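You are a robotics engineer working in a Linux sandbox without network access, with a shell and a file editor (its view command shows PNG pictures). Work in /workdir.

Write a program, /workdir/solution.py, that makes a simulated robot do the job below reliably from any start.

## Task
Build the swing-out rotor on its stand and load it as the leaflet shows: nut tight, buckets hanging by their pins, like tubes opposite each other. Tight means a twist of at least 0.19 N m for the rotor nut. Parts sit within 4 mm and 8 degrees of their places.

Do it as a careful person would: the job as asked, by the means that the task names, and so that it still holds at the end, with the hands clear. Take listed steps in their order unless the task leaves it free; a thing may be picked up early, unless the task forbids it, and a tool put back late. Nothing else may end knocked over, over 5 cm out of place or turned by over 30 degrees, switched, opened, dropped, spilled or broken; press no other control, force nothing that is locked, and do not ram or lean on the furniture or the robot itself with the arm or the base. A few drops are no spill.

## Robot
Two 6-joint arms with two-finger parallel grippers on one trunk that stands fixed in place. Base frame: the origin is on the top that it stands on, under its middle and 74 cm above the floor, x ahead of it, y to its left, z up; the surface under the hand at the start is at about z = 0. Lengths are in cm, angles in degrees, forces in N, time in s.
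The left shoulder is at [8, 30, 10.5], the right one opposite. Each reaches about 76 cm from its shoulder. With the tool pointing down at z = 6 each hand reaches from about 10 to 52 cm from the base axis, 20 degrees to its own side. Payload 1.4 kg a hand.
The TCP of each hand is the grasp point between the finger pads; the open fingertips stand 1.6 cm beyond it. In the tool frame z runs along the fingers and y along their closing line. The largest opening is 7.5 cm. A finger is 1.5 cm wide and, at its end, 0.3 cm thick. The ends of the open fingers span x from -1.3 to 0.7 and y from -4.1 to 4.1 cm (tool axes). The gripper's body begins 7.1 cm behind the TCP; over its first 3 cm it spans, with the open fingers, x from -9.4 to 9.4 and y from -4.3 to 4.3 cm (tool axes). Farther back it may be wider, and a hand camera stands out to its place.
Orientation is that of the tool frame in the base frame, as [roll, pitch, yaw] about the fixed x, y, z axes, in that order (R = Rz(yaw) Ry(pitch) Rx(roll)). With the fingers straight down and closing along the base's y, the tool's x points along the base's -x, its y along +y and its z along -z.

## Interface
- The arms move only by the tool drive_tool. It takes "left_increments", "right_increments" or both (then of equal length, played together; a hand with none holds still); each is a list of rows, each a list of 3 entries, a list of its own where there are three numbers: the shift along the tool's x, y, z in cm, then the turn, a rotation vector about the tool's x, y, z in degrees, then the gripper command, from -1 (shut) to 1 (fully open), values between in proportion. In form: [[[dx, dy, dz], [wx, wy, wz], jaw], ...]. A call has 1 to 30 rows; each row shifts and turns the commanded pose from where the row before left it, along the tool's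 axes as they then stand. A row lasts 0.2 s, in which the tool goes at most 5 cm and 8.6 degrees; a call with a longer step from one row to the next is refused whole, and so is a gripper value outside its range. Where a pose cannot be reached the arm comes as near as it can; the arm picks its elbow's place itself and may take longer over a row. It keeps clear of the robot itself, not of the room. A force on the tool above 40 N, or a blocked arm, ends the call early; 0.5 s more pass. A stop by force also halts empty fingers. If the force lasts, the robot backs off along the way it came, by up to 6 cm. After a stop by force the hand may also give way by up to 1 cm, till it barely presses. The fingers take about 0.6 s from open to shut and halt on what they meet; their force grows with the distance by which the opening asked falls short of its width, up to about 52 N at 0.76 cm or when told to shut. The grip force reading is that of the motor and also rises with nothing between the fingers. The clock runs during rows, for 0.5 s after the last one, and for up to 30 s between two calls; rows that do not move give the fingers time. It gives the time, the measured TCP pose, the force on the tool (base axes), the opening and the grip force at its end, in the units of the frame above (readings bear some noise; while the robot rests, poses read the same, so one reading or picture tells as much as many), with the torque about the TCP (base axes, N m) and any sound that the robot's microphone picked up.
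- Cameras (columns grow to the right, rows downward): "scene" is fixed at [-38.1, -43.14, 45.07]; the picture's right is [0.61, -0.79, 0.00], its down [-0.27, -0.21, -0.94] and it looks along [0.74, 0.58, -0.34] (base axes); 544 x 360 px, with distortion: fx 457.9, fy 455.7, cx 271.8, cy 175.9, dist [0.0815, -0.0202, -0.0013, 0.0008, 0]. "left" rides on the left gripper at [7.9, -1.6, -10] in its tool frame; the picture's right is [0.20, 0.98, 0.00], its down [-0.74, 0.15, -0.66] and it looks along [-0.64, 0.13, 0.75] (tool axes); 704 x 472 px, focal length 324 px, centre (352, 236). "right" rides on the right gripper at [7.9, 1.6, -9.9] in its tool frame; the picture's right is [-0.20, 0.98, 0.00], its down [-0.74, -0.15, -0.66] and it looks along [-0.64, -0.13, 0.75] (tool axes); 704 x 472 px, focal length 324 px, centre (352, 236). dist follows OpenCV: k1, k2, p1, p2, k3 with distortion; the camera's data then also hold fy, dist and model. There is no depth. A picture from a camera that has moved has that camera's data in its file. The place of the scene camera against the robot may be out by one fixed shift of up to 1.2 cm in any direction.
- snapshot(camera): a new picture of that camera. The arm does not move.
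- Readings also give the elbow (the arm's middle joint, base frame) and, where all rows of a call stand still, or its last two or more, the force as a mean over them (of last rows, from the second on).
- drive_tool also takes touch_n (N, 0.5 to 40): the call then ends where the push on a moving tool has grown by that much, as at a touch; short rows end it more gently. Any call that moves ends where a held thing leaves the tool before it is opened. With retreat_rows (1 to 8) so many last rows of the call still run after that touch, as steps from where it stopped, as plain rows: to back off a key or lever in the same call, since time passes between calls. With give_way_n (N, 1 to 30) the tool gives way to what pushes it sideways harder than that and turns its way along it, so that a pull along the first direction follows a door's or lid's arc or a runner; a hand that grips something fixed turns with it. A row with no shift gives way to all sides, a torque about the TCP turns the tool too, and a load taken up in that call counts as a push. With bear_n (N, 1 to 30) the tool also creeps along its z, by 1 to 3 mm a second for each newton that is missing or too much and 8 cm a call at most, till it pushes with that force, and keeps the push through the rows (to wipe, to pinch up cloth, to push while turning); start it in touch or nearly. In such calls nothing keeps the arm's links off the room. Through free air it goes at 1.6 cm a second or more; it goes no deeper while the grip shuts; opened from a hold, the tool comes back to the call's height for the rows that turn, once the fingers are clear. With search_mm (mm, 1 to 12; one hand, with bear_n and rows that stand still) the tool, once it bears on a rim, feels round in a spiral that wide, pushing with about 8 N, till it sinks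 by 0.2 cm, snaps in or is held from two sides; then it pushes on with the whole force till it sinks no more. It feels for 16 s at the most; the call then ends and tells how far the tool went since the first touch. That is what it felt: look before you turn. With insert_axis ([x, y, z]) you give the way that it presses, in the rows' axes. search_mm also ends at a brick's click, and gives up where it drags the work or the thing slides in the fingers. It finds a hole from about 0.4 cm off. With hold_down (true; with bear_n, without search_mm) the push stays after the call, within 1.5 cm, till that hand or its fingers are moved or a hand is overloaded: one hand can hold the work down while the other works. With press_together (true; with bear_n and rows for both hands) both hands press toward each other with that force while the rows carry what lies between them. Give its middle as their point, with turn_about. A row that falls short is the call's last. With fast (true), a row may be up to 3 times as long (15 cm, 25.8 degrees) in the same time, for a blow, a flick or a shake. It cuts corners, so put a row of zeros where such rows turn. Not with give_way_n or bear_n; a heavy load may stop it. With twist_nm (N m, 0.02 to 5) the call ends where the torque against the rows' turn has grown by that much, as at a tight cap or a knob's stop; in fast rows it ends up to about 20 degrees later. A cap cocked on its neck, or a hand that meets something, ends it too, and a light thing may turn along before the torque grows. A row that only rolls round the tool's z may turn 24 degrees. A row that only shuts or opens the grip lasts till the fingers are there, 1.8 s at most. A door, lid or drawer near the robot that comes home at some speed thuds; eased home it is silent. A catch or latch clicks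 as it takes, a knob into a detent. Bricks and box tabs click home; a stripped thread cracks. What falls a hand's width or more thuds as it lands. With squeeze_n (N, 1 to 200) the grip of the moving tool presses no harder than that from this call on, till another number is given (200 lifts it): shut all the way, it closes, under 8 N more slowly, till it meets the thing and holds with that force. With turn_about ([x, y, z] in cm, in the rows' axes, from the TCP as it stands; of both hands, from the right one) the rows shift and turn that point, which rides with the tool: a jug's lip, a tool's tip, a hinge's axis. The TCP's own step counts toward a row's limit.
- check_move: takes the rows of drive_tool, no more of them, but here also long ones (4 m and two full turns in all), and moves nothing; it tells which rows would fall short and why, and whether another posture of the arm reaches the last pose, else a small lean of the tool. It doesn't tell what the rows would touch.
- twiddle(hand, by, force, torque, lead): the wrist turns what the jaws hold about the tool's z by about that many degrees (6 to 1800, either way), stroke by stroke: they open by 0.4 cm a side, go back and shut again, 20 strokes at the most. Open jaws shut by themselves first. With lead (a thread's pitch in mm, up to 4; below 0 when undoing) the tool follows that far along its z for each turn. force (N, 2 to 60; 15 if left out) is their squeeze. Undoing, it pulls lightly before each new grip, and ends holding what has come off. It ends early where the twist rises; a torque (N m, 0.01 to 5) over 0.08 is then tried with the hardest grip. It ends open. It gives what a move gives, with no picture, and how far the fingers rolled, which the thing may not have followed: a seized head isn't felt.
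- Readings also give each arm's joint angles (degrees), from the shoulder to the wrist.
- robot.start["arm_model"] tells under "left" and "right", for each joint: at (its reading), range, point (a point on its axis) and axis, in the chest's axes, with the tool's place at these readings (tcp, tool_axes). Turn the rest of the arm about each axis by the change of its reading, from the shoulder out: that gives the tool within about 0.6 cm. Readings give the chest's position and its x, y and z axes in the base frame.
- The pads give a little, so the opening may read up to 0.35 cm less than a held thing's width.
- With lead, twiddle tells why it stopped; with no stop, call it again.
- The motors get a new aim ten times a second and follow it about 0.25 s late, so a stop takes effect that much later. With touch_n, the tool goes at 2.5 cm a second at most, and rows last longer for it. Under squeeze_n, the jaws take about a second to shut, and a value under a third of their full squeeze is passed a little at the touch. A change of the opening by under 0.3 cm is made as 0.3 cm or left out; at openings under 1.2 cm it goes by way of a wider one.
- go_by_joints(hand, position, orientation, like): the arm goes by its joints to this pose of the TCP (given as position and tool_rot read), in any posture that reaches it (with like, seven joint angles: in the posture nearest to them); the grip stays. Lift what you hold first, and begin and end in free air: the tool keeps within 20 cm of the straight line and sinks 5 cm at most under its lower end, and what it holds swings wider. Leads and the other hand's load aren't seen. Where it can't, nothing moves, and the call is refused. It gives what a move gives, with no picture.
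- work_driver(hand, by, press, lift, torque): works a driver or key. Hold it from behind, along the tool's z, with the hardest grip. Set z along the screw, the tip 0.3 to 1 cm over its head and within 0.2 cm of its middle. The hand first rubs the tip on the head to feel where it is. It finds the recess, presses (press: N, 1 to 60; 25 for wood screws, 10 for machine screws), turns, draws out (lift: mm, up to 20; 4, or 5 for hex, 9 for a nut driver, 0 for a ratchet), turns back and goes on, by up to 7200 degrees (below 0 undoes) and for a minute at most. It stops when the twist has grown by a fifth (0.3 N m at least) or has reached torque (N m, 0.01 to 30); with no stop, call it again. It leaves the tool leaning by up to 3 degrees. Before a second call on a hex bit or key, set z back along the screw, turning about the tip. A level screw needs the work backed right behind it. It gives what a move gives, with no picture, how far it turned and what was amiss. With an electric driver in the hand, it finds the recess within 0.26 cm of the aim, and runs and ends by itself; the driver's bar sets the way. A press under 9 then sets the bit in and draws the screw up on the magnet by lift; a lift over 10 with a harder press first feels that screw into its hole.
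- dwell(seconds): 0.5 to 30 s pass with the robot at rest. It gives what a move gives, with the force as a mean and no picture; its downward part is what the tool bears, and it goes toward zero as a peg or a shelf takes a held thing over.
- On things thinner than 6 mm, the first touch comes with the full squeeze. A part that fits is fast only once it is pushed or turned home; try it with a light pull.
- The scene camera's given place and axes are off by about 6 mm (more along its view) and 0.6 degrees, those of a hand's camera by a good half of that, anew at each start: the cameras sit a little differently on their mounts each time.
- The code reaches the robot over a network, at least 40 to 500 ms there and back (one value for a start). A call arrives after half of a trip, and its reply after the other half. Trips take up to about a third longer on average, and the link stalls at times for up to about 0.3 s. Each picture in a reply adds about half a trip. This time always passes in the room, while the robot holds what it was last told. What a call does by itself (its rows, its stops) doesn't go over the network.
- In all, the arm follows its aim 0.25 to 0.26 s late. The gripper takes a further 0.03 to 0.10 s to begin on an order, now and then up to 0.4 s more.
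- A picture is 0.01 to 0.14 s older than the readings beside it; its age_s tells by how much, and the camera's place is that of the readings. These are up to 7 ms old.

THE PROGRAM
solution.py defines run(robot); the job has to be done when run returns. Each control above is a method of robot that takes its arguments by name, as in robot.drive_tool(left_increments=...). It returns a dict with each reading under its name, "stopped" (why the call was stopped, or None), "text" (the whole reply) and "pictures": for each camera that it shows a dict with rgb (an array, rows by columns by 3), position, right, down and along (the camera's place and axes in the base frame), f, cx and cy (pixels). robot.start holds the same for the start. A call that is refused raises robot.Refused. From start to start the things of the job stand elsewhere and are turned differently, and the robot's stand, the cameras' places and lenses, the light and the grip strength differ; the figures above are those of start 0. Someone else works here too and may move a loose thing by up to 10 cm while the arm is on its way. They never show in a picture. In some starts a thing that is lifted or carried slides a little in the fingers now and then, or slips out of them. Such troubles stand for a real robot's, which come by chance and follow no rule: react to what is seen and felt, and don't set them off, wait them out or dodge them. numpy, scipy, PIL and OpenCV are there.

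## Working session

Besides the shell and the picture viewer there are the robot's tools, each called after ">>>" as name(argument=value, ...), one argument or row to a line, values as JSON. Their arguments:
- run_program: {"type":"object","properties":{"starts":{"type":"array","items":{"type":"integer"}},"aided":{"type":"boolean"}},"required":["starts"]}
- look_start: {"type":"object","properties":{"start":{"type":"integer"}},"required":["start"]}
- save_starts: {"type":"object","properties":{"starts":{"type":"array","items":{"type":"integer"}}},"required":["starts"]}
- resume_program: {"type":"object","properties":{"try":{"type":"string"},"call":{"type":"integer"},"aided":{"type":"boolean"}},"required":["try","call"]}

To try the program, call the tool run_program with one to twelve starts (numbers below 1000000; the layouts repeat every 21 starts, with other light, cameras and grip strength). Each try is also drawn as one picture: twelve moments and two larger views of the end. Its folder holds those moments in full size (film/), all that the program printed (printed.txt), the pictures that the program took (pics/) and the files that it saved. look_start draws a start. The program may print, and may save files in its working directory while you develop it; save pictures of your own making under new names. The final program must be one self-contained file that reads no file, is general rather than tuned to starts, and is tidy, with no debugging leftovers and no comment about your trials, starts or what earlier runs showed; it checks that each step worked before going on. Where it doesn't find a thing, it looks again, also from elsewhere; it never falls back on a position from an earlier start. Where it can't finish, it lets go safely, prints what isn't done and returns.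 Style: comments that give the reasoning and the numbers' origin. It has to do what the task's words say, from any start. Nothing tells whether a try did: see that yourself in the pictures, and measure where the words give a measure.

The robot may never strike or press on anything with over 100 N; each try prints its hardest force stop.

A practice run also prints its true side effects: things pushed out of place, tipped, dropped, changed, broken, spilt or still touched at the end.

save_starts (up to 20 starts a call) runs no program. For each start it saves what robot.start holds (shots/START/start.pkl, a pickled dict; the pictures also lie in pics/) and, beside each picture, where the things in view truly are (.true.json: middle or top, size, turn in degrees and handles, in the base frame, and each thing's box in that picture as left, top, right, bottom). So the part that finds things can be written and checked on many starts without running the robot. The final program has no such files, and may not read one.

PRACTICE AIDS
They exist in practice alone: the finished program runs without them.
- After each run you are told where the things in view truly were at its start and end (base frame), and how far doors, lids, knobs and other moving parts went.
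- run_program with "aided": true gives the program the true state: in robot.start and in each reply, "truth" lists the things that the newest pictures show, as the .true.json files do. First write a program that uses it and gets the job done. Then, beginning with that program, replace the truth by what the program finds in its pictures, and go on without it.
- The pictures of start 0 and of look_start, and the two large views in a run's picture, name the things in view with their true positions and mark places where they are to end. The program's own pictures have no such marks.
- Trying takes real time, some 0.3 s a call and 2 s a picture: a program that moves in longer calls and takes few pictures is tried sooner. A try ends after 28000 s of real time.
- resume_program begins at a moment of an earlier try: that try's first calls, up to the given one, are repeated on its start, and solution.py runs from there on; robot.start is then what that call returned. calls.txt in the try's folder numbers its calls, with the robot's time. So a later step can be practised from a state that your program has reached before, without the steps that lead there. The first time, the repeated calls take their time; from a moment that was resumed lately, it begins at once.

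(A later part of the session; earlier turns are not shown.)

>>> run_program(
  starts=[87,89,90,91,92,93,94,95,96,97,98,100],
)

```text
start 87: the simulator could not run this start; take another

start 89: the program ran to its end; ended at 2088 s after 870 calls; force stops 0; side effects: none; picture: runs/034_start89/film.png
truly, at the start (base frame, cm): rotor stand middle [33.1, 14.1, 6.3], turned 105.0 degrees; collar middle [15.0, 4.6, 0.6], turned -137.0 degrees; rotor middle [27.9, 38.3, 1.3], turned 101.0 degrees; thick washer middle [39.8, -33.3, 0.4], turned -111.0 degrees; swing bucket middle [9.6, 51.3, 4.0], turned 49.0 degrees; tube sleeve middle [30.3, -11.4, 4.3], turned -112.0 degrees; yellow tube middle [46.4, -12.5, 6.6], turned -94.0 degrees; swing bucket middle [24.7, 57.4, 4.0], turned -157.0 degrees; tube sleeve middle [23.9, -6.3, 4.3], turned 61.0 degrees; red tube middle [45.4, -25.6, 6.6], turned -94.0 degrees; swing bucket middle [53.8, 35.2, 4.0], turned -138.0 degrees; tube sleeve middle [35.0, -1.2, 4.3], turned 32.0 degrees; yellow tube middle [46.1, -16.8, 6.6], turned -94.0 degrees; swing bucket middle [43.9, 29.8, 4.0], turned -121.0 degrees; tube sleeve middle [28.3, -23.4, 4.3], turned -112.0 degrees; red tube middle [45.7, -21.2, 6.6], turned -94.0 degrees
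truly, at the end (base frame, cm): rotor stand middle [33.1, 14.1, 6.3], turned 105.0 degrees; rotor middle [33.0, 14.1, 9.1], turned 14.0 degrees; thick washer middle [33.1, 14.1, 10.8], turned -43.0 degrees; swing bucket middle [39.2, 15.6, 6.7], turned 14.0 degrees; tube sleeve middle [31.6, 20.3, 7.8], turned -83.0 degrees; yellow tube middle [39.2, 15.6, 10.1], turned -54.0 degrees; swing bucket middle [34.7, 7.9, 6.7], turned 105.0 degrees; tube sleeve middle [39.2, 15.6, 7.8], turned 97.0 degrees; red tube middle [31.6, 20.3, 10.1], turned -83.0 degrees; swing bucket middle [26.8, 12.6, 6.7], turned -166.0 degrees; tube sleeve middle [34.7, 7.9, 7.8], turned 43.0 degrees; yellow tube middle [26.8, 12.7, 10.1], turned -38.0 degrees; swing bucket middle [31.6, 20.3, 6.7], turned 104.0 degrees; tube sleeve middle [26.8, 12.6, 7.8], turned -71.0 degrees; red tube middle [34.6, 8.0, 10.1], turned -115.0 degrees; rotor nut middle [33.1, 14.1, 12.1], turned 50.0 degrees
the red tube has slid too far in the fingers
The rotor is built and loaded.

start 90: the simulator could not run this start; take another

start 91: the program ran to its end; ended at 2204 s after 852 calls; force stops 0; side effects: none; picture: runs/034_start91/film.png
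truly, at the start (base frame, cm): rotor stand middle [33.2, 14.5, 6.3], turned 75.0 degrees; collar middle [22.4, -2.9, 0.6], turned -87.0 degrees; rotor middle [26.9, 33.6, 1.3], turned -103.0 degrees; thick washer middle [24.3, -21.2, 0.4], turned -160.0 degrees; swing bucket middle [26.9, 47.8, 4.0], turned 127.0 degrees; tube sleeve middle [29.4, 2.8, 4.3], turned -85.0 degrees; yellow tube middle [40.4, -6.8, 6.6], turned -99.0 degrees; swing bucket middle [35.9, 54.5, 4.0], turned -42.0 degrees; tube sleeve middle [9.5, -8.9, 4.3], turned 8.0 degrees; red tube middle [38.3, -19.8, 6.6], turned -99.0 degrees; swing bucket middle [45.5, 39.8, 4.0], turned -114.0 degrees; tube sleeve middle [16.6, 7.0, 4.3], turned -50.0 degrees; yellow tube middle [39.7, -11.2, 6.6], turned -99.0 degrees; swing bucket middle [40.9, 27.5, 4.0], turned -10.0 degrees; tube sleeve middle [30.8, -4.3, 4.3], turned 141.0 degrees; red tube middle [39.0, -15.5, 6.6], turned -99.0 degrees
truly, at the end (base frame, cm): rotor stand middle [33.2, 14.6, 6.3], turned 75.0 degrees; rotor middle [33.2, 14.6, 9.1], turned -105.0 degrees; thick washer middle [33.2, 14.6, 10.8], turned -109.0 degrees; swing bucket middle [39.4, 12.9, 6.7], turned -15.0 degrees; tube sleeve middle [31.5, 8.3, 7.8], turned -45.0 degrees; yellow tube middle [39.3, 12.9, 10.1], turned -56.0 degrees; swing bucket middle [35.0, 20.7, 6.7], turned -105.0 degrees; tube sleeve middle [35.0, 20.8, 7.8], turned 75.0 degrees; red tube middle [35.0, 20.9, 10.1], turned -61.0 degrees; swing bucket middle [27.0, 16.3, 6.7], turned 165.0 degrees; tube sleeve middle [39.3, 12.8, 7.8], turned -10.0 degrees; yellow tube middle [26.9, 16.4, 10.1], turned -80.0 degrees; swing bucket middle [31.6, 8.3, 6.7], turned -105.0 degrees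; tube sleeve middle [26.9, 16.4, 7.8], turned 160.0 degrees; red tube middle [31.5, 8.2, 10.1], turned -112.0 degrees; rotor nut middle [33.2, 14.6, 12.1], turned 114.0 degrees
The rotor is built and loaded.

start 92: the program ran to its end; ended at 1821 s after 865 calls; force stops 0; side effects: none; picture: runs/034_start92/film.png
truly, at the start (base frame, cm): rotor stand middle [39.4, 22.1, 6.3], turned -140.0 degrees; collar middle [22.1, 15.6, 0.6], turned 163.0 degrees; rotor middle [46.8, 39.1, 1.3], turned -145.0 degrees; thick washer middle [42.2, -17.7, 0.4], turned -105.0 degrees; swing bucket middle [40.2, 62.9, 4.0], turned 57.0 degrees; yellow tube middle [32.2, -1.1, 6.6], turned -131.0 degrees; swing bucket middle [58.2, 54.8, 4.0], turned -131.0 degrees; tube sleeve middle [8.1, -8.5, 4.3], turned -101.0 degrees; red tube middle [23.7, -11.1, 6.6], turned -131.0 degrees; swing bucket middle [70.6, 30.2, 4.0], turned 143.0 degrees; tube sleeve middle [16.7, -1.4, 4.3], turned 23.0 degrees; yellow tube middle [29.4, -4.4, 6.6], turned -131.0 degrees; swing bucket middle [59.5, 21.8, 4.0], turned -64.0 degrees; tube sleeve middle [25.3, 7.9, 4.3], turned -70.0 degrees; red tube middle [26.5, -7.7, 6.6], turned -131.0 degrees; rotor nut middle [1.0, 10.3, 0.9], turned 167.0 degrees
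truly, at the end (base frame, cm): rotor stand middle [39.4, 22.1, 6.3], turned -140.0 degrees; rotor middle [39.4, 22.1, 9.1], turned -137.0 degrees; thick washer middle [39.4, 22.1, 10.8], turned -4.0 degrees; swing bucket middle [43.9, 17.4, 6.7], turned -47.0 degrees; tube sleeve middle [35.2, 26.9, 7.8], turned 87.0 degrees; yellow tube middle [43.8, 17.4, 10.1], turned -51.0 degrees; swing bucket middle [34.8, 17.7, 6.7], turned -137.0 degrees; tube sleeve middle [34.9, 17.7, 7.8], turned -35.0 degrees; red tube middle [34.8, 17.7, 10.1], turned -93.0 degrees; swing bucket middle [35.2, 26.9, 6.7], turned 133.0 degrees; tube sleeve middle [44.2, 26.3, 7.8], turned 84.0 degrees; yellow tube middle [35.2, 26.9, 10.1], turned -76.0 degrees; swing bucket middle [44.2, 26.4, 6.7], turned 43.0 degrees; tube sleeve middle [43.8, 17.4, 7.8], turned -37.0 degrees; red tube middle [44.2, 26.3, 10.1], turned -45.0 degrees; rotor nut middle [39.4, 22.1, 12.1], turned -131.0 degrees
the washer has slipped out of the fingers
the washer is not where it was
the arm does not get down to the nut
the arm does not get down to the nut
The rotor is built and loaded.

start 93: the simulator could not run this start; take another

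start 94: the simulator could not run this start; take another

start 95: the simulator could not run this start; take another

start 96: the simulator could not run this start; take another

start 97: the program ran to its end; ended at 2085 s after 901 calls; force stops 0; side effects: none; picture: runs/034_start97/film.png
truly, at the start (base frame, cm): rotor stand middle [36.8, 11.1, 6.3], turned -173.0 degrees; collar middle [10.7, 18.0, 0.6], turned 28.0 degrees; rotor middle [24.9, 31.8, 1.3], turned -92.0 degrees; thick washer middle [51.0, 3.5, 0.4], turned -105.0 degrees; swing bucket middle [8.8, 49.9, 4.0], turned -64.0 degrees; tube sleeve middle [13.8, -14.2, 4.3], turned 133.0 degrees; yellow tube middle [39.8, -3.3, 6.6], turned -71.0 degrees; swing bucket middle [42.1, 60.1, 4.0], turned 137.0 degrees; tube sleeve middle [55.6, -18.9, 4.3], turned -68.0 degrees; red tube middle [44.2, -15.7, 6.6], turned -71.0 degrees; swing bucket middle [41.0, 43.7, 4.0], turned -100.0 degrees; tube sleeve middle [12.2, -1.8, 4.3], turned 99.0 degrees; yellow tube middle [41.2, -7.4, 6.6], turned -71.0 degrees; swing bucket middle [49.6, 27.0, 4.0], turned 7.0 degrees; tube sleeve middle [34.0, -24.5, 4.3], turned -38.0 degrees; red tube middle [42.7, -11.6, 6.6], turned -71.0 degrees
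truly, at the end (base frame, cm): rotor stand middle [36.8, 11.1, 6.3], turned -173.0 degrees; rotor middle [36.8, 11.1, 9.1], turned -175.0 degrees; thick washer middle [36.7, 11.1, 10.8], turned -47.0 degrees; swing bucket middle [43.1, 11.8, 6.7], turned -175.0 degrees; tube sleeve middle [37.5, 4.7, 7.8], turned -171.0 degrees; yellow tube middle [43.0, 11.8, 10.1], turned -57.0 degrees; swing bucket middle [30.4, 10.4, 6.7], turned 5.0 degrees; tube sleeve middle [30.4, 10.4, 7.8], turned -17.0 degrees; red tube middle [36.1, 17.6, 10.1], turned -48.0 degrees; swing bucket middle [37.5, 4.7, 6.7], turned 96.0 degrees; tube sleeve middle [43.1, 11.8, 7.8], turned 170.0 degrees; yellow tube middle [30.3, 10.4, 10.1], turned -46.0 degrees; swing bucket middle [36.2, 17.5, 6.7], turned -85.0 degrees; tube sleeve middle [36.2, 17.5, 7.8], turned 51.0 degrees; red tube middle [37.5, 4.7, 10.1], turned -56.0 degrees; rotor nut middle [36.8, 11.1, 12.1], turned 8.0 degrees
the sleeve has slipped out of the fingers
The rotor is built and loaded.

start 98: the program ran to its end; ended at 2874 s after 1324 calls; force stops 0; side effects: none; picture: runs/034_start98/film.png
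truly, at the start (base frame, cm): rotor stand middle [28.2, 28.4, 6.3], turned 149.0 degrees; collar middle [33.3, 10.8, 0.6], turned 157.0 degrees; rotor middle [21.8, 47.4, 1.3], turned -179.0 degrees; thick washer middle [13.1, -4.8, 0.4], turned -169.0 degrees; swing bucket middle [12.7, 60.7, 4.0], turned 139.0 degrees; tube sleeve middle [46.9, -17.9, 4.3], turned 67.0 degrees; yellow tube middle [40.3, 4.6, 6.6], turned -91.0 degrees; tube sleeve middle [27.1, 5.4, 4.3], turned 73.0 degrees; red tube middle [40.0, -8.6, 6.6], turned -91.0 degrees; swing bucket middle [51.1, 64.5, 4.0], turned 54.0 degrees; tube sleeve middle [42.6, 20.8, 4.3], turned 88.0 degrees; yellow tube middle [40.2, 0.2, 6.6], turned -91.0 degrees; swing bucket middle [43.3, 41.5, 4.0], turned -1.0 degrees; tube sleeve middle [19.0, 14.0, 4.3], turned 32.0 degrees; red tube middle [40.1, -4.2, 6.6], turned -91.0 degrees; rotor nut middle [28.6, -2.9, 0.9], turned 166.0 degrees
truly, at the end (base frame, cm): rotor stand middle [33.3, 26.4, 6.3], turned 149.0 degrees; rotor middle [33.3, 26.4, 9.1], turned 150.0 degrees; thick washer middle [33.3, 26.4, 10.8], turned -88.0 degrees; swing bucket middle [38.9, 23.2, 6.7], turned -30.0 degrees; tube sleeve middle [30.1, 20.9, 7.8], turned 149.0 degrees; yellow tube middle [40.3, 4.6, 6.6], turned -91.0 degrees; swing bucket middle [30.2, 20.8, 6.7], turned -120.0 degrees; tube sleeve middle [38.8, 23.2, 7.8], turned 105.0 degrees; red tube middle [40.0, -8.6, 6.6], turned -91.0 degrees; swing bucket middle [27.7, 29.6, 6.7], turned -31.0 degrees; tube sleeve middle [36.6, 31.9, 7.8], turned 109.0 degrees; yellow tube middle [40.2, 0.2, 6.6], turned -91.0 degrees; swing bucket middle [36.6, 31.9, 6.7], turned 60.0 degrees; tube sleeve middle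 [26.2, 16.4, 1.7], turned -117.0 degrees; red tube middle [40.1, -4.2, 6.6], turned -91.0 degrees; rotor nut middle [33.3, 26.4, 12.1], turned -141.0 degrees
the left hand is held back
the left hand is held back
the rotor did not sit right
the rotor did not sit right
the rotor did not sit right
the rotor did not sit right
the rotor did not sit right
the rotor did not sit right
the rotor did not sit right
the rotor did not sit right
the rotor did not sit right
the rotor did not sit right
the left hand is held back
the left hand is held back
the sleeve has slipped out of the fingers
no sleeve can be reached
no sleeve can be reached
no sleeve can be reached
no sleeve can be reached
no sleeve can be reached
no sleeve can be reached
the left arm was stopped: out of reach
the left arm was stopped: out of reach
the left arm was stopped: out of reach
the left arm was stopped: out of reach
the left arm was stopped: out of reach
the left arm was stopped: out of reach
the left arm was stopped: out of reach
the left arm was stopped: out of reach
the left arm was stopped: out of reach
the left arm was stopped: out of reach
the left arm was stopped: out of reach
the left arm was stopped: out of reach
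the left arm was stopped: out of reach
the left arm was stopped: out of reach
the left arm was stopped: out of reach
Given up: too much has gone wrong. Not done: 1 x sleeve, 2 x red tube, 2 x yellow tube.

start 100: the program did not end by itself; ended at 78 s after 45 calls; force stops 0; side effects: none; picture: runs/034_start100/film.png
truly, at the start (base frame, cm): rotor stand middle [36.9, 15.0, 6.3], turned 83.0 degrees; rotor middle [32.1, 41.8, 1.3], turned -88.0 degrees; thick washer middle [16.9, 10.4, 0.4], turned 18.0 degrees; swing bucket middle [12.6, 48.6, 4.0], turned -13.0 degrees; tube sleeve middle [55.8, -7.5, 4.3], turned 71.0 degrees; yellow tube middle [34.8, -7.5, 6.6], turned -55.0 degrees; swing bucket middle [24.8, 57.0, 4.0], turned 51.0 degrees; tube sleeve middle [21.4, -23.6, 4.3], turned -158.0 degrees; red tube middle [42.4, -18.3, 6.6], turned -55.0 degrees; swing bucket middle [54.7, 48.5, 4.0], turned 10.0 degrees; tube sleeve middle [20.5, 21.2, 4.3], turned -162.0 degrees; yellow tube middle [37.3, -11.1, 6.6], turned -55.0 degrees; swing bucket middle [45.7, 35.6, 4.0], turned 14.0 degrees; tube sleeve middle [48.8, 3.6, 4.3], turned 145.0 degrees; red tube middle [39.9, -14.7, 6.6], turned -55.0 degrees; rotor nut middle [13.7, -11.8, 0.9], turned -91.0 degrees
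truly, at the end (base frame, cm): rotor stand middle [36.9, 15.0, 6.3], turned 83.0 degrees; collar middle [18.0, 33.2, 0.6], turned 171.0 degrees; rotor middle [32.1, 41.8, 1.3], turned -88.0 degrees; thick washer middle [16.9, 10.4, 0.4], turned 18.0 degrees; swing bucket middle [12.6, 48.6, 4.0], turned -13.0 degrees; tube sleeve middle [55.8, -7.5, 4.3], turned 71.0 degrees; yellow tube middle [34.8, -7.5, 6.6], turned -55.0 degrees; swing bucket middle [24.8, 57.0, 4.0], turned 51.0 degrees; tube sleeve middle [21.4, -23.6, 4.3], turned -158.0 degrees; red tube middle [42.4, -18.3, 6.6], turned -55.0 degrees; swing bucket middle [54.7, 48.5, 4.0], turned 10.0 degrees; tube sleeve middle [20.5, 21.2, 4.3], turned -162.0 degrees; yellow tube middle [37.3, -11.1, 6.6], turned -55.0 degrees; swing bucket middle [45.7, 35.6, 4.0], turned 14.0 degrees; tube sleeve middle [48.8, 3.6, 4.3], turned 145.0 degrees; red tube middle [39.9, -14.7, 6.6], turned -55.0 degrees
```

```bash
cd /workdir; free -m; ls -d runs/034*; ls -la --time-style=full-iso runs/034_start100 | tail -8; cat runs/034_start100/printed.txt; tail -5 runs/034_start100/dev.txt | cut -c1-300; tail -4 runs/034_start100/calls.txt | cut -c1-200; for d in runs/034*; do echo $d $(stat -c %y $d/solution.py | cut -c12-19) $(stat -c %y $d/dev.txt | cut -c12-19) $(tail -1 $d/dev.txt); done; ps aux --sort=-%mem | head -5
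```

```text
               total        used        free      shared  buff/cache   available
Mem:            3984         339        3670          13         198        3645
Swap:              0           0           0
runs/034_start100
runs/034_start87
runs/034_start89
runs/034_start90
runs/034_start91
runs/034_start92
runs/034_start93
runs/034_start94
runs/034_start95
runs/034_start96
runs/034_start97
runs/034_start98
-rw-r--r--  1 agent agent  501527 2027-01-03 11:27:47.877950295 +0000 p016.png
-rw-r--r--  1 agent agent  527528 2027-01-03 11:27:51.641950475 +0000 p017.png
-rw-r--r--  1 agent agent  416236 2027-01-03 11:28:01.273950936 +0000 p018.png
-rw-r--r--  1 agent agent  445883 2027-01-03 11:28:04.221951077 +0000 p019.png
-rw-r--r--  1 agent agent  439339 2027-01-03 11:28:08.425951277 +0000 p020.png
drwxr-xr-x  2 agent agent    4096 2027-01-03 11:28:08.364907899 +0000 pics
-rw-r--r--  1 agent agent       0 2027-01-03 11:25:47.941944561 +0000 printed.txt
-rw-r--r--  1 agent agent  130064 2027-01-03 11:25:47.626994054 +0000 solution.py
42 75.4 s drive_tool
43 75.5 s snapshot
44 77.8 s drive_tool
45 77.8 s snapshot
runs/034_start100 11:25:47 11:25:48
runs/034_start87 11:25:47 11:25:48
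runs/034_start89 11:27:11 12:34:28 870 cpu 213 pics 217
runs/034_start90 11:26:29 11:26:30
runs/034_start91 11:27:12 12:38:39 852 cpu 224 pics 204
runs/034_start92 11:25:47 12:27:03 865 cpu 197 pics 211
runs/034_start93 11:25:50 11:25:50
runs/034_start94 11:26:32 11:26:32
runs/034_start95 11:26:28 11:26:29
runs/034_start96 11:26:27 11:26:27
runs/034_start97 11:27:14 12:38:05 901 cpu 226 pics 224
runs/034_start98 11:27:14 12:50:52 1324 cpu 344 pics 317
USER       PID %CPU %MEM    VSZ   RSS TTY      STAT START   TIME COMMAND
root         1  0.6  0.3  65840 13812 ?        S<Ll 07:02   2:09 /process_api --firecracker-init --addr 0.0.0.0:2024 --max-ws-buffer-size 32768 --block-local-connections --log-vsock-port 5002 --control-vsock-port 5001 --listen-vsock-port 2024 --tcp-readiness-only --auth-required
agent     7820  0.0  0.1   7112  4236 ?        R    12:57   0:00 ps aux --sort=-%mem
agent     7723  0.0  0.0   6056  3264 ?        S    12:57   0:00 bash /dev/fd/3
```

```bash
cd /workdir && grep -v "state saved\|recover\|search" runs/034_start98/dev.txt | sed -n 1,95p | cut -c1-190
```

```text
  45  survey ->   86.1s
  45  leaflet[61.1 19.4 -0.1]/6y-89 stand[33.5 26.8  0. ]/7y-33 sleeve[43.  21.2  0. ]/8 sleeve[27.3  5.5  0. ]/8 sleeve[19.  14.1  0. ]/6 bucket[51.5 65.9 -0. ]/5 rotor[21.7 48.   0.1]/8y2 
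  45  [array([ 0.3, -0.1, -0.1,  5. ,  1.2,  0.9]), array([-0. ,  0.3,  0.1,  0.7, -0. ,  1.4])]
  48   look#21 l T sta q0.77 s0.92 x10
  50   look#22 l T sta q0.75 s1.00 x6
  50  inspect stand[33.5 26.8  0. ] 2 -> ((),())  2.1s
  50  plan collar[33.5 11.1 -0. ] seat(stand [33.5 26.8  6.6]) -> (5.14,L,(0,4),seat(stand [33.5 26.8  6.6])) 
  52   look#23 l T col q0.83 s1.00 x3
  54   look#24 l T *sle q0.67 s0.79 x3 | col q0.84 s1.00 x9
  57   arrive z1.7 [-0.7  1.5 -3.8] [ 0.4  0.3 -0.8] rot 0.1
  58   look#25 l T col q0.77 s1.00 x23 | *col q0.78 s1.00 x1
  60  pick L collar[33.3 11.2  9.2] (0,4) -> True gap 3.28 posture [-35.  33.  11.   2.  10.]
  62     look#26 l TT sta q0.72 s0.69 x6 | col q0.76 s0.67 x1
  62    sight ->  rel [-0.32 -0.03  6.61] tilt 0.6 twist -0.0 F [-0.9, -1.2, -1.6]
  62   bring -> seat(stand [33.5 26.7  6.6]) posture [-7. 27. 15.  4. 12.]
  64   arrive z12.8 [ 1.7 -0.2  5.3] [-0.   0.1  0.9] rot 0.2
  65    look#27 l TT sta q0.70 s0.66 x6 | col q0.76 s0.67 x0
  65   sight ->  rel [0.04 0.05 6.04] tilt 0.3 twist 0.0 F [2.2, 0.7, 1.4]
  66   arrive z10.6 [-0.1 -0.1 -0.9] rot 0.3
  67    look#28 l TT sta q0.75 s0.67 x7 | col q0.82 s0.63 x4
  67   sight ->  rel [0.03 0.08 3.95] tilt 0.2 twist 0.0 F [1.5, 0.8, 1.4]
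  68   lower -> True rel [-0.    0.08  2.98] tilt 0.0 twist -0.0 F [0.6, 0.0, 0.3]
  71   lower -> True rel [0.03 0.05 0.09] tilt 0.4 twist -0.0 F [0.6, -0.2, 3.9]
  72   look#29 l TT sta q0.71 s0.69 x2 | col q0.77 s0.46 x9 | *col q0.89 s0.45 x1
  72  insert -> seat(stand [33.5 26.7  6.6])  4.6s
  75   look#30 l TT sta q0.75 s0.65 x20 | *sta q0.76 s0.65 x5 | col q0.86 s0.79 x16 | *col q0.89 s0.79 x1
  75  let_go L seat(stand [33.4 26.7  6.7]) ->  
  75  plan rotor[21.7 47.9  0.1] seat(stand [33.4 26.7  7.9]) -> (6.35,L,(4,2),seat(stand [33.4 26.7  7.9])) 
  77   look#31 l T rot q0.85 s0.94 x9
  79   look#32 l T rot q0.79 s0.92 x8
  82   arrive z2.9 [ 1.4 -0.8 -3.4] [-0.2 -0.9 -0.2] rot 0.2
  83   look#33 l T rot q0.79 s0.87 x3
  85  pick L rotor[21.6 47.9  7.4] (4,2) -> True gap 3.54 posture [49. 24. 10. -7. -1.] 2.3s
  87     look#34 l TT rot q0.71 s0.77 x0 | sta q0.78 s0.35 x4
  87    sight ->  rel [0.29 0.14 5.98] tilt 0.4 twist -0.4 F [0.9, 0.7, -1.2]
  87   bring -> seat(stand [33.4 26.7  7.9]) posture [-7. 28. 17. 13. -0.]
  91   arrive z12.9 [-1.5  1.   7.5] [-0.3  1.4  2.7] [ 1.3  0.  -1.2] [-0.6  0.4 -2.2] rot 0.4
  92    look#35 l TT rot q0.65 s0.77 x0 | sta q0.75 s0.40 x18
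  92   sight ->  rel [ 0.08 -0.06  5.2 ] tilt 0.5 twist -0.0 F [2.7, 0.4, -1.6]
  96   arrive z10.6 [-0.2  0.4  0.9] [ 1.1 -0.3  0.4] [-0.  -0.1 -1.3] [ 0.1 -0.7  0.9] rot 0.2
  97    look#36 l TT rot q0.17 s0.77 x16 | *rot q0.74 s0.77 x11 | sta q0.73 s0.42 x16
  97   sight ->  rel [0.04 0.03 2.49] tilt 0.1 twist 5.1 F [1.7, -0.7, -1.3]
 100   arrive z10.6 [-0.  -0.6 -0.9] [ 0.4 -0.4  2.9] [ 0.  -0.1 -0.9] rot 0.2
 101    look#37 l TT rot q0.73 s0.77 x0 | sta q0.75 s0.41 x12
 101   sight ->  rel [0.07 0.04 2.74] tilt 0.4 twist 0.2 F [3.1, 0.9, -2.2]
 103   arrive z10.6 [-0.6 -0.1  0.3] [-0.2 -0.1  0.3] rot 0.2
 104    look#38 l TT rot q0.70 s0.77 x0 | sta q0.65 s0.42 x11
 104   sight ->  rel [0.05 0.04 2.65] tilt 0.2 twist 0.2 F [2.6, 0.3, -1.9]
 105   arrive z10.6 [0.2 0.4 0.1] rot 0.1
 106    look#39 l TT rot q0.71 s0.77 x0 | sta q0.73 s0.40 x12
 106   sight ->  rel [0.02 0.02 2.69] tilt 0.1 twist 0.1 F [3.5, -0.1, -1.1]
 107   lower -> True rel [0.14 0.04 1.83] tilt 0.7 twist 0.1 F [2.4, -0.3, -1.4]
 109    before wiggle h 0.54 aim-read -0.13 [2.8, -0.6, 1.8]
 111   lower -> True rel [0.25 0.16 0.14] tilt 1.4 twist -0.3 F [0.4, -0.1, 0.0]
 112   look#40 l TT rot q0.66 s0.74 x126 | *rot q0.67 s0.74 x1 | sta q0.65 s0.47 x29
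 112  insert -> seat(stand [33.3 26.7  7.9])  6.8s
 115   look#41 l TT *G2 q0.64 s0.36 x12 | rot q0.72 s0.89 x44 | *rot q0.74 s0.89 x1 | sta q0.63 s0.46 x10
 115  let_go L seat(stand [33.1 26.6  8. ]) ->  
 117    look#42 l T rot q0.77 s0.89 x5
 119    look#43 l T *G2 q0.76 s0.32 x19 | rot q0.71 s0.89 x39 | *rot q0.72 s0.90 x0
 119   inspect rotor[33.4 26.7  8.2] 2 -> ((),())  2.1s
 119   plan rotor[33.4 26.7  8.2] seat(stand [33.  26.4  8. ]) -> (6.39,L,(3,2),seat(stand [33.  26.4  8. ])) 
 121    look#44 l T rot q0.74 s0.93 x13
 124    arrive z11.0 [ 1.2 -0.2 -7.5] [ 0.3  0.5 -3.5] rot 0.7
 125    look#45 l T rot q0.70 s0.83 x7
 127    arrive z11.0 [-1.   0.9  0.7] [0.2 0.5 0.5] rot 0.3
 128    look#46 l T rot q0.74 s0.80 x22 | *rot q0.74 s0.80 x0
 130   pick L rotor[33.4 26.7  9.8] (3,2) -> True gap 3.46 posture [-7. 27. 13.  4. -1.] 3.2s
 132      look#47 l TT rot q0.73 s0.78 x0 | sta q0.83 s0.39 x15
 132     sight ->  rel [0.12 0.3  5.35] tilt 0.2 twist 0.5 F [-4.3, 1.0, -5.2]
 132    bring -> seat(stand [33.  26.4  8. ]) posture [-7. 27. 16.  4. -1.]
 135    arrive z13.0 [-2.  -1.3  5. ] [ 1.4  0.7 -0.6] [ 0.3  0.2 -0.7] rot 0.3
 136     look#48 l TT rot q0.72 s0.78 x0 | sta q0.81 s0.40 x26 | *buc q0.68 s0.82 x3
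 136    sight ->  rel [-0.04  0.    5.07] tilt 0.2 twist 0.3 F [1.4, -0.1, -1.0]
 138    arrive z10.7 [ -1.1   1.2 -19.6] [  0.5  -0.  -17. ] rot 2.2
 138   insert L seat(stand [33.  26.4  8. ]) !! the left hand is held back
 138  check rotor[32.8 26.4 12.4] !! the left hand is held back
 138  PRINT the left hand is held back
 142     look#49 l TT rot q0.71 s0.78 x0 | sta q0.83 s0.40 x3
 142    sight ->  rel [-0.02 -0.15  5.6 ] tilt 0.3 twist -0.2 F [-2.1, -0.5, -4.7]
 142   bring -> seat(stand [33.  26.4  8. ]) posture [-8. 27. 16.  4. -1.]
 145   arrive z13.0 [-2.2  1.6 -0.9] [-0.6 -1.4  2.1] [-0.1 -0.1  1.7] rot 0.3
 146    look#50 l TT rot q0.71 s0.78 x0 | sta q0.81 s0.40 x8
 146   sight ->  rel [-0.01  0.01  4.82] tilt 0.4 twist 0.1 F [3.2, 0.2, -1.2]
 150   arrive z10.7 [-0.6 -1.3 -3.1] [-0.6 -1.2 -1.9] [-0.7 -0.5  1.2] [-1.1 -0.3  0.3] rot 0.2
 151    look#51 l TT rot q0.70 s0.78 x0 | sta q0.77 s0.39 x6
 151   sight ->  rel [0.2  0.05 2.69] tilt 0.3 twist -0.1 F [1.9, 1.4, -0.1]
 155   arrive z10.7 [-1.4 -1.4  0.9] [-0.8 -0.8  0.9] [-0.7 -1.  -0. ] [-0.3 -0.9 -2.5] rot 0.2
 156    look#52 l TT rot q0.69 s0.78 x0 | sta q0.77 s0.39 x7
 156   sight ->  rel [0.08 0.13 2.93] tilt 0.2 twist 0.2 F [2.5, 1.3, -0.4]
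 160   arrive z10.7 [-0.4 -1.1  1.1] [-0.1 -1.2  0.7] [-0.6 -0.7  0.2] [-0.9 -0.8 -2.5] rot 0.5
 161    look#53 l TT rot q0.69 s0.78 x0 | sta q0.78 s0.40 x6
 161   sight ->  rel [0.15 0.07 2.95] tilt 0.4 twist -0.2 F [2.8, 0.9, -0.5]
 165   arrive z10.7 [-1.5 -0.7  1. ] [-1.2 -0.4  0.9] [-1.4 -0.4  0.6] [-0.8 -0.4 -0.8] rot 0.2
 166    look#54 l TT rot q0.68 s0.78 x0 | sta q0.78 s0.39 x9
```

View /workdir/pics/show.png

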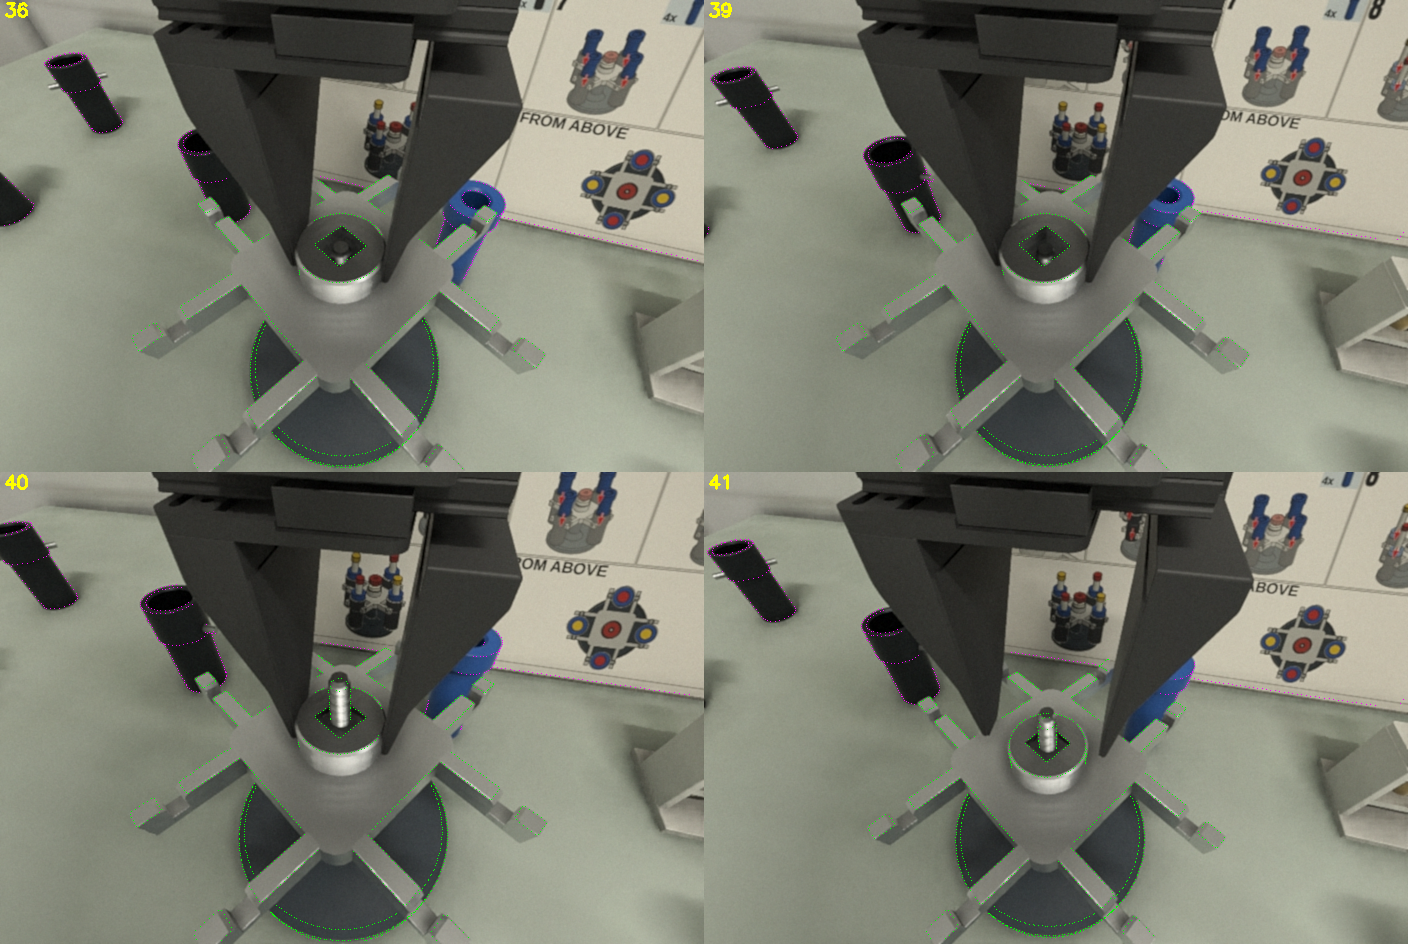

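View /workdir/pics/show.png

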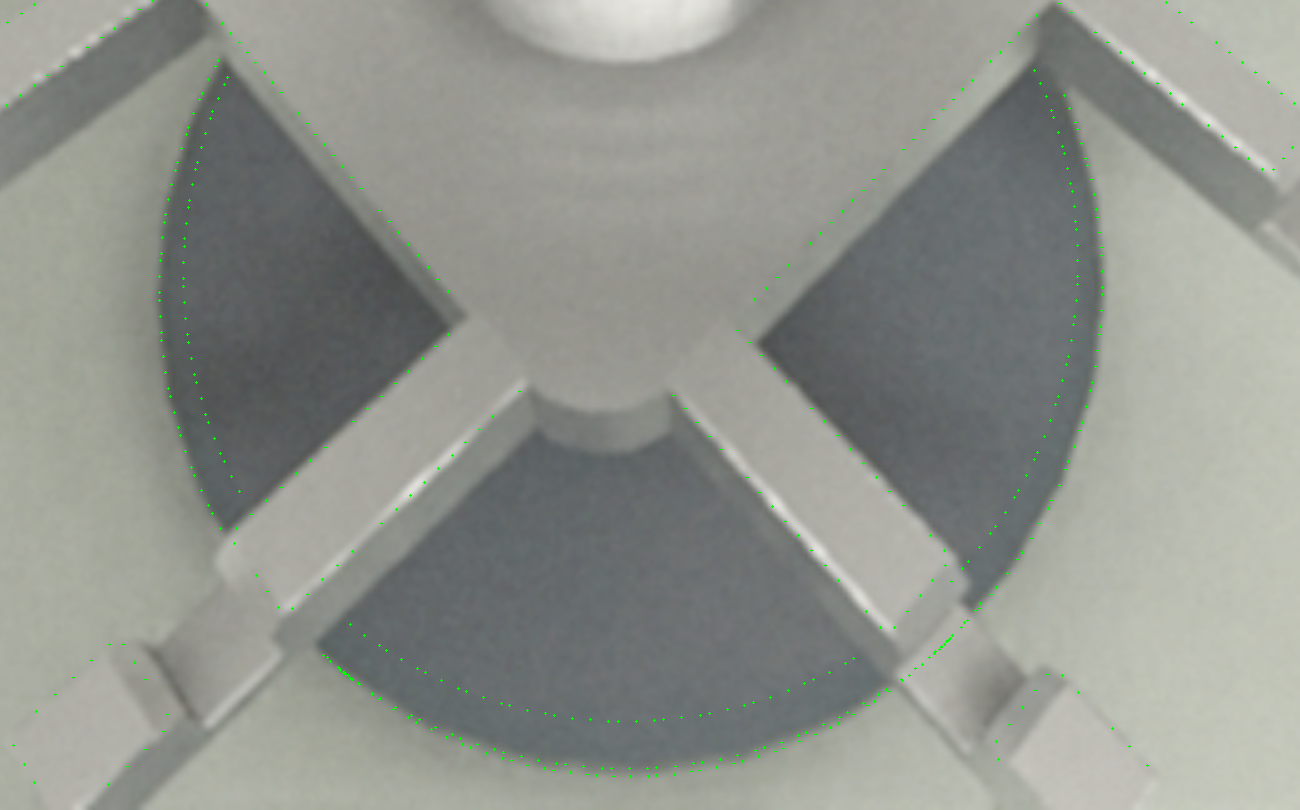

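```bash
cd /workdir && cp -r src old/src_run034 && cat tools/st.py && sed -n 1,50p src/a_base.py && grep -v "state saved\|recover\|arrive" runs/034_start98/dev.txt | grep -n -B22 -A48 "PRINT the sleeve has slipped" | cut -c1-200
```

```text
exec(open('/workdir/tools/env.py').read())
def load(path):
    class U(pickle.Unpickler):
        def persistent_load(s,k): return None if k[0]=='N' else globals()[k[1]] if k[0]=='C' else [v for v in globals().values() if isinstance(v,Shape) and v.name==k[1]][0]
    return U(open(path,'rb')).load()
"""Builds the swing-out rotor on its stand and loads it.

The leaflet's order: collar, rotor, washer, nut (tight), four buckets, four sleeves, four tubes
with like tubes opposite each other.

The arms' readings are some degrees off, and the fits are a fraction of a millimetre wide, so all
is measured by the hand cameras: models of the parts are fitted to the edges in each picture, and
one Kalman filter keeps the places of the parts together with the errors of both arms. A held part
and its seat are measured in the same picture, where most of what is left of those errors cancels.

Lengths are in cm and angles in degrees. A pose is a 4 x 4 matrix in the base frame; a part's own
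frame has its origin in the middle of its underside.
"""
import collections
import contextlib
import itertools
import math

import cv2
import numpy as np
from scipy.spatial.transform import Rotation

EYE3 = np.eye(3)
EX, EY, EZ = EYE3
inv = np.linalg.inv


def norm(v):
    return np.sqrt(np.einsum("...i,...i", v, v))


def unit(v):
    return v / (norm(v)[..., None] + 1e-12)


def wrap(angle, period=360.0):
    return (angle + period / 2) % period - period / 2


def rot(vector):
    """The matrix of a rotation vector."""
    return Rotation.from_rotvec(vector, degrees=True).as_matrix()


def rotvec(matrix):
    return Rotation.from_matrix(matrix[..., :3, :3]).as_rotvec(degrees=True)


def pose(place=(0, 0, 0), axes=EYE3):
    place, axes = np.asarray(place, float), np.asarray(axes, float)
635-1121   sight ->  rel [-0.03 -0.17  6.59] tilt 0.3 twist -1.1 F [1.3, 1.0, 0.0]
636-1125    look#278 l TTT rot q0.77 s0.45 x5 | buc q0.66 s0.82 x1
637-1125   sight ->  rel [-0.06  0.02  6.48] tilt 0.1 twist 0.2 F [1.7, 1.2, 0.1]
638-1130    look#279 l TTT rot q0.81 s0.27 x10 | buc q0.66 s0.83 x17 | *buc q0.67 s0.82 x3 | yel q0.46 s0.83 x8
639-1130   sight ->  rel [0.02 0.16 1.1 ] tilt 0.8 twist 1.4 F [0.6, 0.5, 1.3]
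640-1135    look#280 l TTT rot q0.75 s0.28 x7 | buc q0.58 s0.82 x2 | yel q0.44 s0.84 x6
641-1135   sight ->  rel [0.01 0.03 1.22] tilt 0.2 twist 0.2 F [1.3, -0.4, 1.1]
642-1136   lower -> True rel [-0.08 -0.02  0.29] tilt 0.1 twist 0.2 F [0.7, 1.9, 2.6]
643-1137   lower -> True rel [-0.08 -0.03 -0.06] tilt 0.2 twist 0.1 F [0.2, 1.2, 1.4]
644-1138   look#281 l TTT rot q0.77 s0.40 x6 | buc q0.65 s0.72 x2 | yel q0.48 s0.83 x9
645-1138  insert -> seat(rotor [27.9 30.1  2.9])  7.8s
646-1141   look#282 l TTT rot q0.83 s0.62 x2 | buc q0.71 s0.86 x17 | *buc q0.74 s0.86 x3
647-1141  let_go L seat(rotor [27.9 30.1  2.9]) ->  
648-1141  search (sleeve) -> True 
649-1141  plan sleeve[19.1 14.2  0. ] seat(bucket [39.  23.4  3.6]) -> (6.03,L,(3,4),seat(bucket [39.  23.4  3.6])) 
650-1143   look#283 l T sle q0.80 s1.00 x1 | *yel q0.60 s0.38 x5
651-1147   look#284 l T sle q0.75 s1.00 x2 | *sle q0.88 s1.00 x8 | *buc q0.80 s0.85 x8
652-1149   look#285 l T sle q0.86 s1.00 x1
653-1151  pick L sleeve[19.3 14.2  1.9] (3,4) -> True gap 3.50 posture [-50.  20.  11.  -2.  11.]
654-1152    STOP stopped in row 4 (left hand): the held thing left the tool; the commanded pose is now the measured one [0.02, 0.0, 0.01] [0.1, -0.7, 0.3] gap 0.0 []
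655-1152   bring L seat(bucket [39.  23.4  3.6]) !! the sleeve has slipped out of the fingers
656-1152  insert L seat(bucket [39.  23.4  3.6]) !! the sleeve has slipped out of the fingers
657:1152  PRINT the sleeve has slipped out of the fingers
658-1158   look#286 r  sle q0.12 s1.00 x6 | *sle q0.93 s1.00 x4 +sleeve[22.3 18.5  1.5]
659-1158  search (sleeve) -> True 
660-1158  plan sleeve[22.3 18.5  1.5] seat(bucket [39.  23.4  3.6]) -> (-inf,L,(0,0),seat(bucket [39.  23.4  3.6])) 
661-1158  plan sleeve[27.8  5.   0. ] seat(bucket [39.  23.4  3.6]) -> (6.03,L,(2,4),seat(bucket [39.  23.4  3.6])) 
662-1162   look#287 l T sle q0.80 s1.00 x10 | *sle q0.90 s1.00 x5
663-1166   look#288 l T sle q0.86 s0.97 x8 | *red q0.63 s0.40 x3
664-1169   look#289 l T sle q0.85 s1.00 x13 | *sle q0.87 s1.00 x0 | *red q0.73 s0.40 x1
665-1171  pick L sleeve[27.7  5.2  1.7] (2,4) -> True gap 3.50 posture [-49.  33.  11.   1.  11.]
666-1173     look#290 l TTTT sle q0.69 s0.76 x14 | buc q0.54 s0.60 x19 | *buc q0.60 s0.61 x10 | yel q0.43 s0.55 x21 | *yel q0.54 s0.38 x16
667-1173    sight ->  rel [-0.19 -0.43  9.03] tilt 2.2 twist 0.0 F [0.5, -1.5, 0.8]
668-1173   bring -> seat(bucket [39.  23.4  3.6]) posture [-12.  33.  21.   5.  12.]
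669-1178    look#291 l TTTT sle q0.72 s0.76 x3 | buc q0.73 s0.59 x3
670-1178   sight ->  rel [-0.06 -0.01  7.4 ] tilt 0.2 twist 0.0 F [2.0, -0.4, 1.2]
671-1179    before wiggle h 6.72 aim-read -0.02 [1.9, -0.2, 1.5]
672-1181   lower -> True rel [-0.21  0.09  6.41] tilt 0.5 twist -0.0 F [-1.7, -0.2, -2.1]
673-1186   lower -> True rel [-0.03  0.02  0.23] tilt 0.6 twist -0.0 F [2.2, -0.7, 2.0]
674-1187   look#292 l TTTT *rot q0.66 s0.41 x10 | buc q0.70 s0.34 x6 | sle q0.66 s0.43 x13 | *sle q0.76 s0.43 x5
675-1187  insert -> seat(bucket [39.1 23.5  3.5])  2.3s
676-1190   look#293 l TTTT buc q0.79 s0.41 x10 | sle q0.63 s0.53 x5 | *sle q0.78 s0.53 x1
677-1190  let_go L seat(bucket [39.1 23.5  3.5]) ->  
678-1190  search (sleeve) -> True 
679-1190  plan sleeve[22.4 18.5  1.5] seat(bucket [36.8 32.3  3.6]) -> (-inf,L,(0,0),seat(bucket [36.8 32.3  3.6])) 
680-1190  plan sleeve[42.9 21.2  0.1] seat(bucket [36.8 32.3  3.6]) -> (6.00,L,(35,4),seat(bucket [36.8 32.3  3.6])) 
681-1192   look#294 l T sle q0.93 s0.40 x5
682-1196   look#295 l T sle q0.95 s0.23 x1
683-1198  pick L sleeve[42.9 21.1  2.3] (35,4) -> True gap 3.50 posture [-14.  37.  11. -11.  12.]
684-1200     look#296 l TTTT sle q0.77 s0.76 x0 | buc q0.67 s0.63 x13
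685-1200    sight ->  rel [ 0.   -0.26  8.5 ] tilt 0.7 twist 0.0 F [-3.4, -0.9, -3.0]
686-1200   bring -> seat(bucket [36.8 32.3  3.6]) posture [ 4. 30. 21. -4. 12.]
687-1205    look#297 l TTTT sle q0.72 s0.76 x22 | *sle q0.77 s0.76 x1 | buc q0.61 s0.64 x12
688-1205   sight ->  rel [-0.    0.09  7.31] tilt 1.8 twist -0.0 F [1.8, -0.4, 2.5]
689-1210    look#298 l TTTT sle q0.81 s0.75 x1 | buc q0.67 s0.67 x9
690-1210   sight ->  rel [0.05 0.05 7.66] tilt 0.5 twist -0.0 F [2.4, -0.4, 2.0]
691-1212    look#299 l TTTT sle q0.78 s0.76 x0 | buc q0.66 s0.64 x10
692-1212   sight ->  rel [-0.01  0.03  7.39] tilt 0.1 twist -0.0 F [1.5, 0.1, 1.4]
693-1213   lower -> True rel [-0.09  0.08  6.35] tilt 0.4 twist 0.0 F [2.6, 0.0, 1.6]
694-1218   lower -> True rel [-0.11  0.11  0.26] tilt 0.4 twist -0.0 F [3.6, 0.1, 1.9]
695-1219   look#300 l TTTT buc q0.80 s0.41 x24 | *buc q0.79 s0.39 x8 | sle q0.76 s0.43 x27 | *sle q0.76 s0.44 x0
696-1219  insert -> seat(bucket [36.9 32.3  3.6])  3.8s
697-1222   look#301 l TTTT buc q0.83 s0.47 x7 | sle q0.82 s0.53 x2
698-1222  let_go L seat(bucket [36.9 32.3  3.6]) ->  
699-1222  search (sleeve) -> True 
700-1222  plan sleeve[22.4 18.5  1.5] seat(bucket [30.2 21.2  3.6]) -> (-inf,L,(0,0),seat(bucket [30.2 21.2  3.6])) 
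701-1222  plan sleeve[ 47.5 -18.    0. ] seat(bucket [30.2 21.2  3.6]) -> (3.52,R,(33,4),seat(table [24.  6.  0.])) 
702-1225   look#302 r T sle q0.90 s1.00 x15
703-1229   look#303 r T sle q0.92 s0.97 x27 | *sle q0.93 s0.97 x3
704-1232   look#304 r T sle q0.91 s1.00 x47 | *sle q0.91 s1.00 x0
705-1234   look#305 r T sle q0.92 s1.00 x15 | *sle q0.92 s1.00 x0
```

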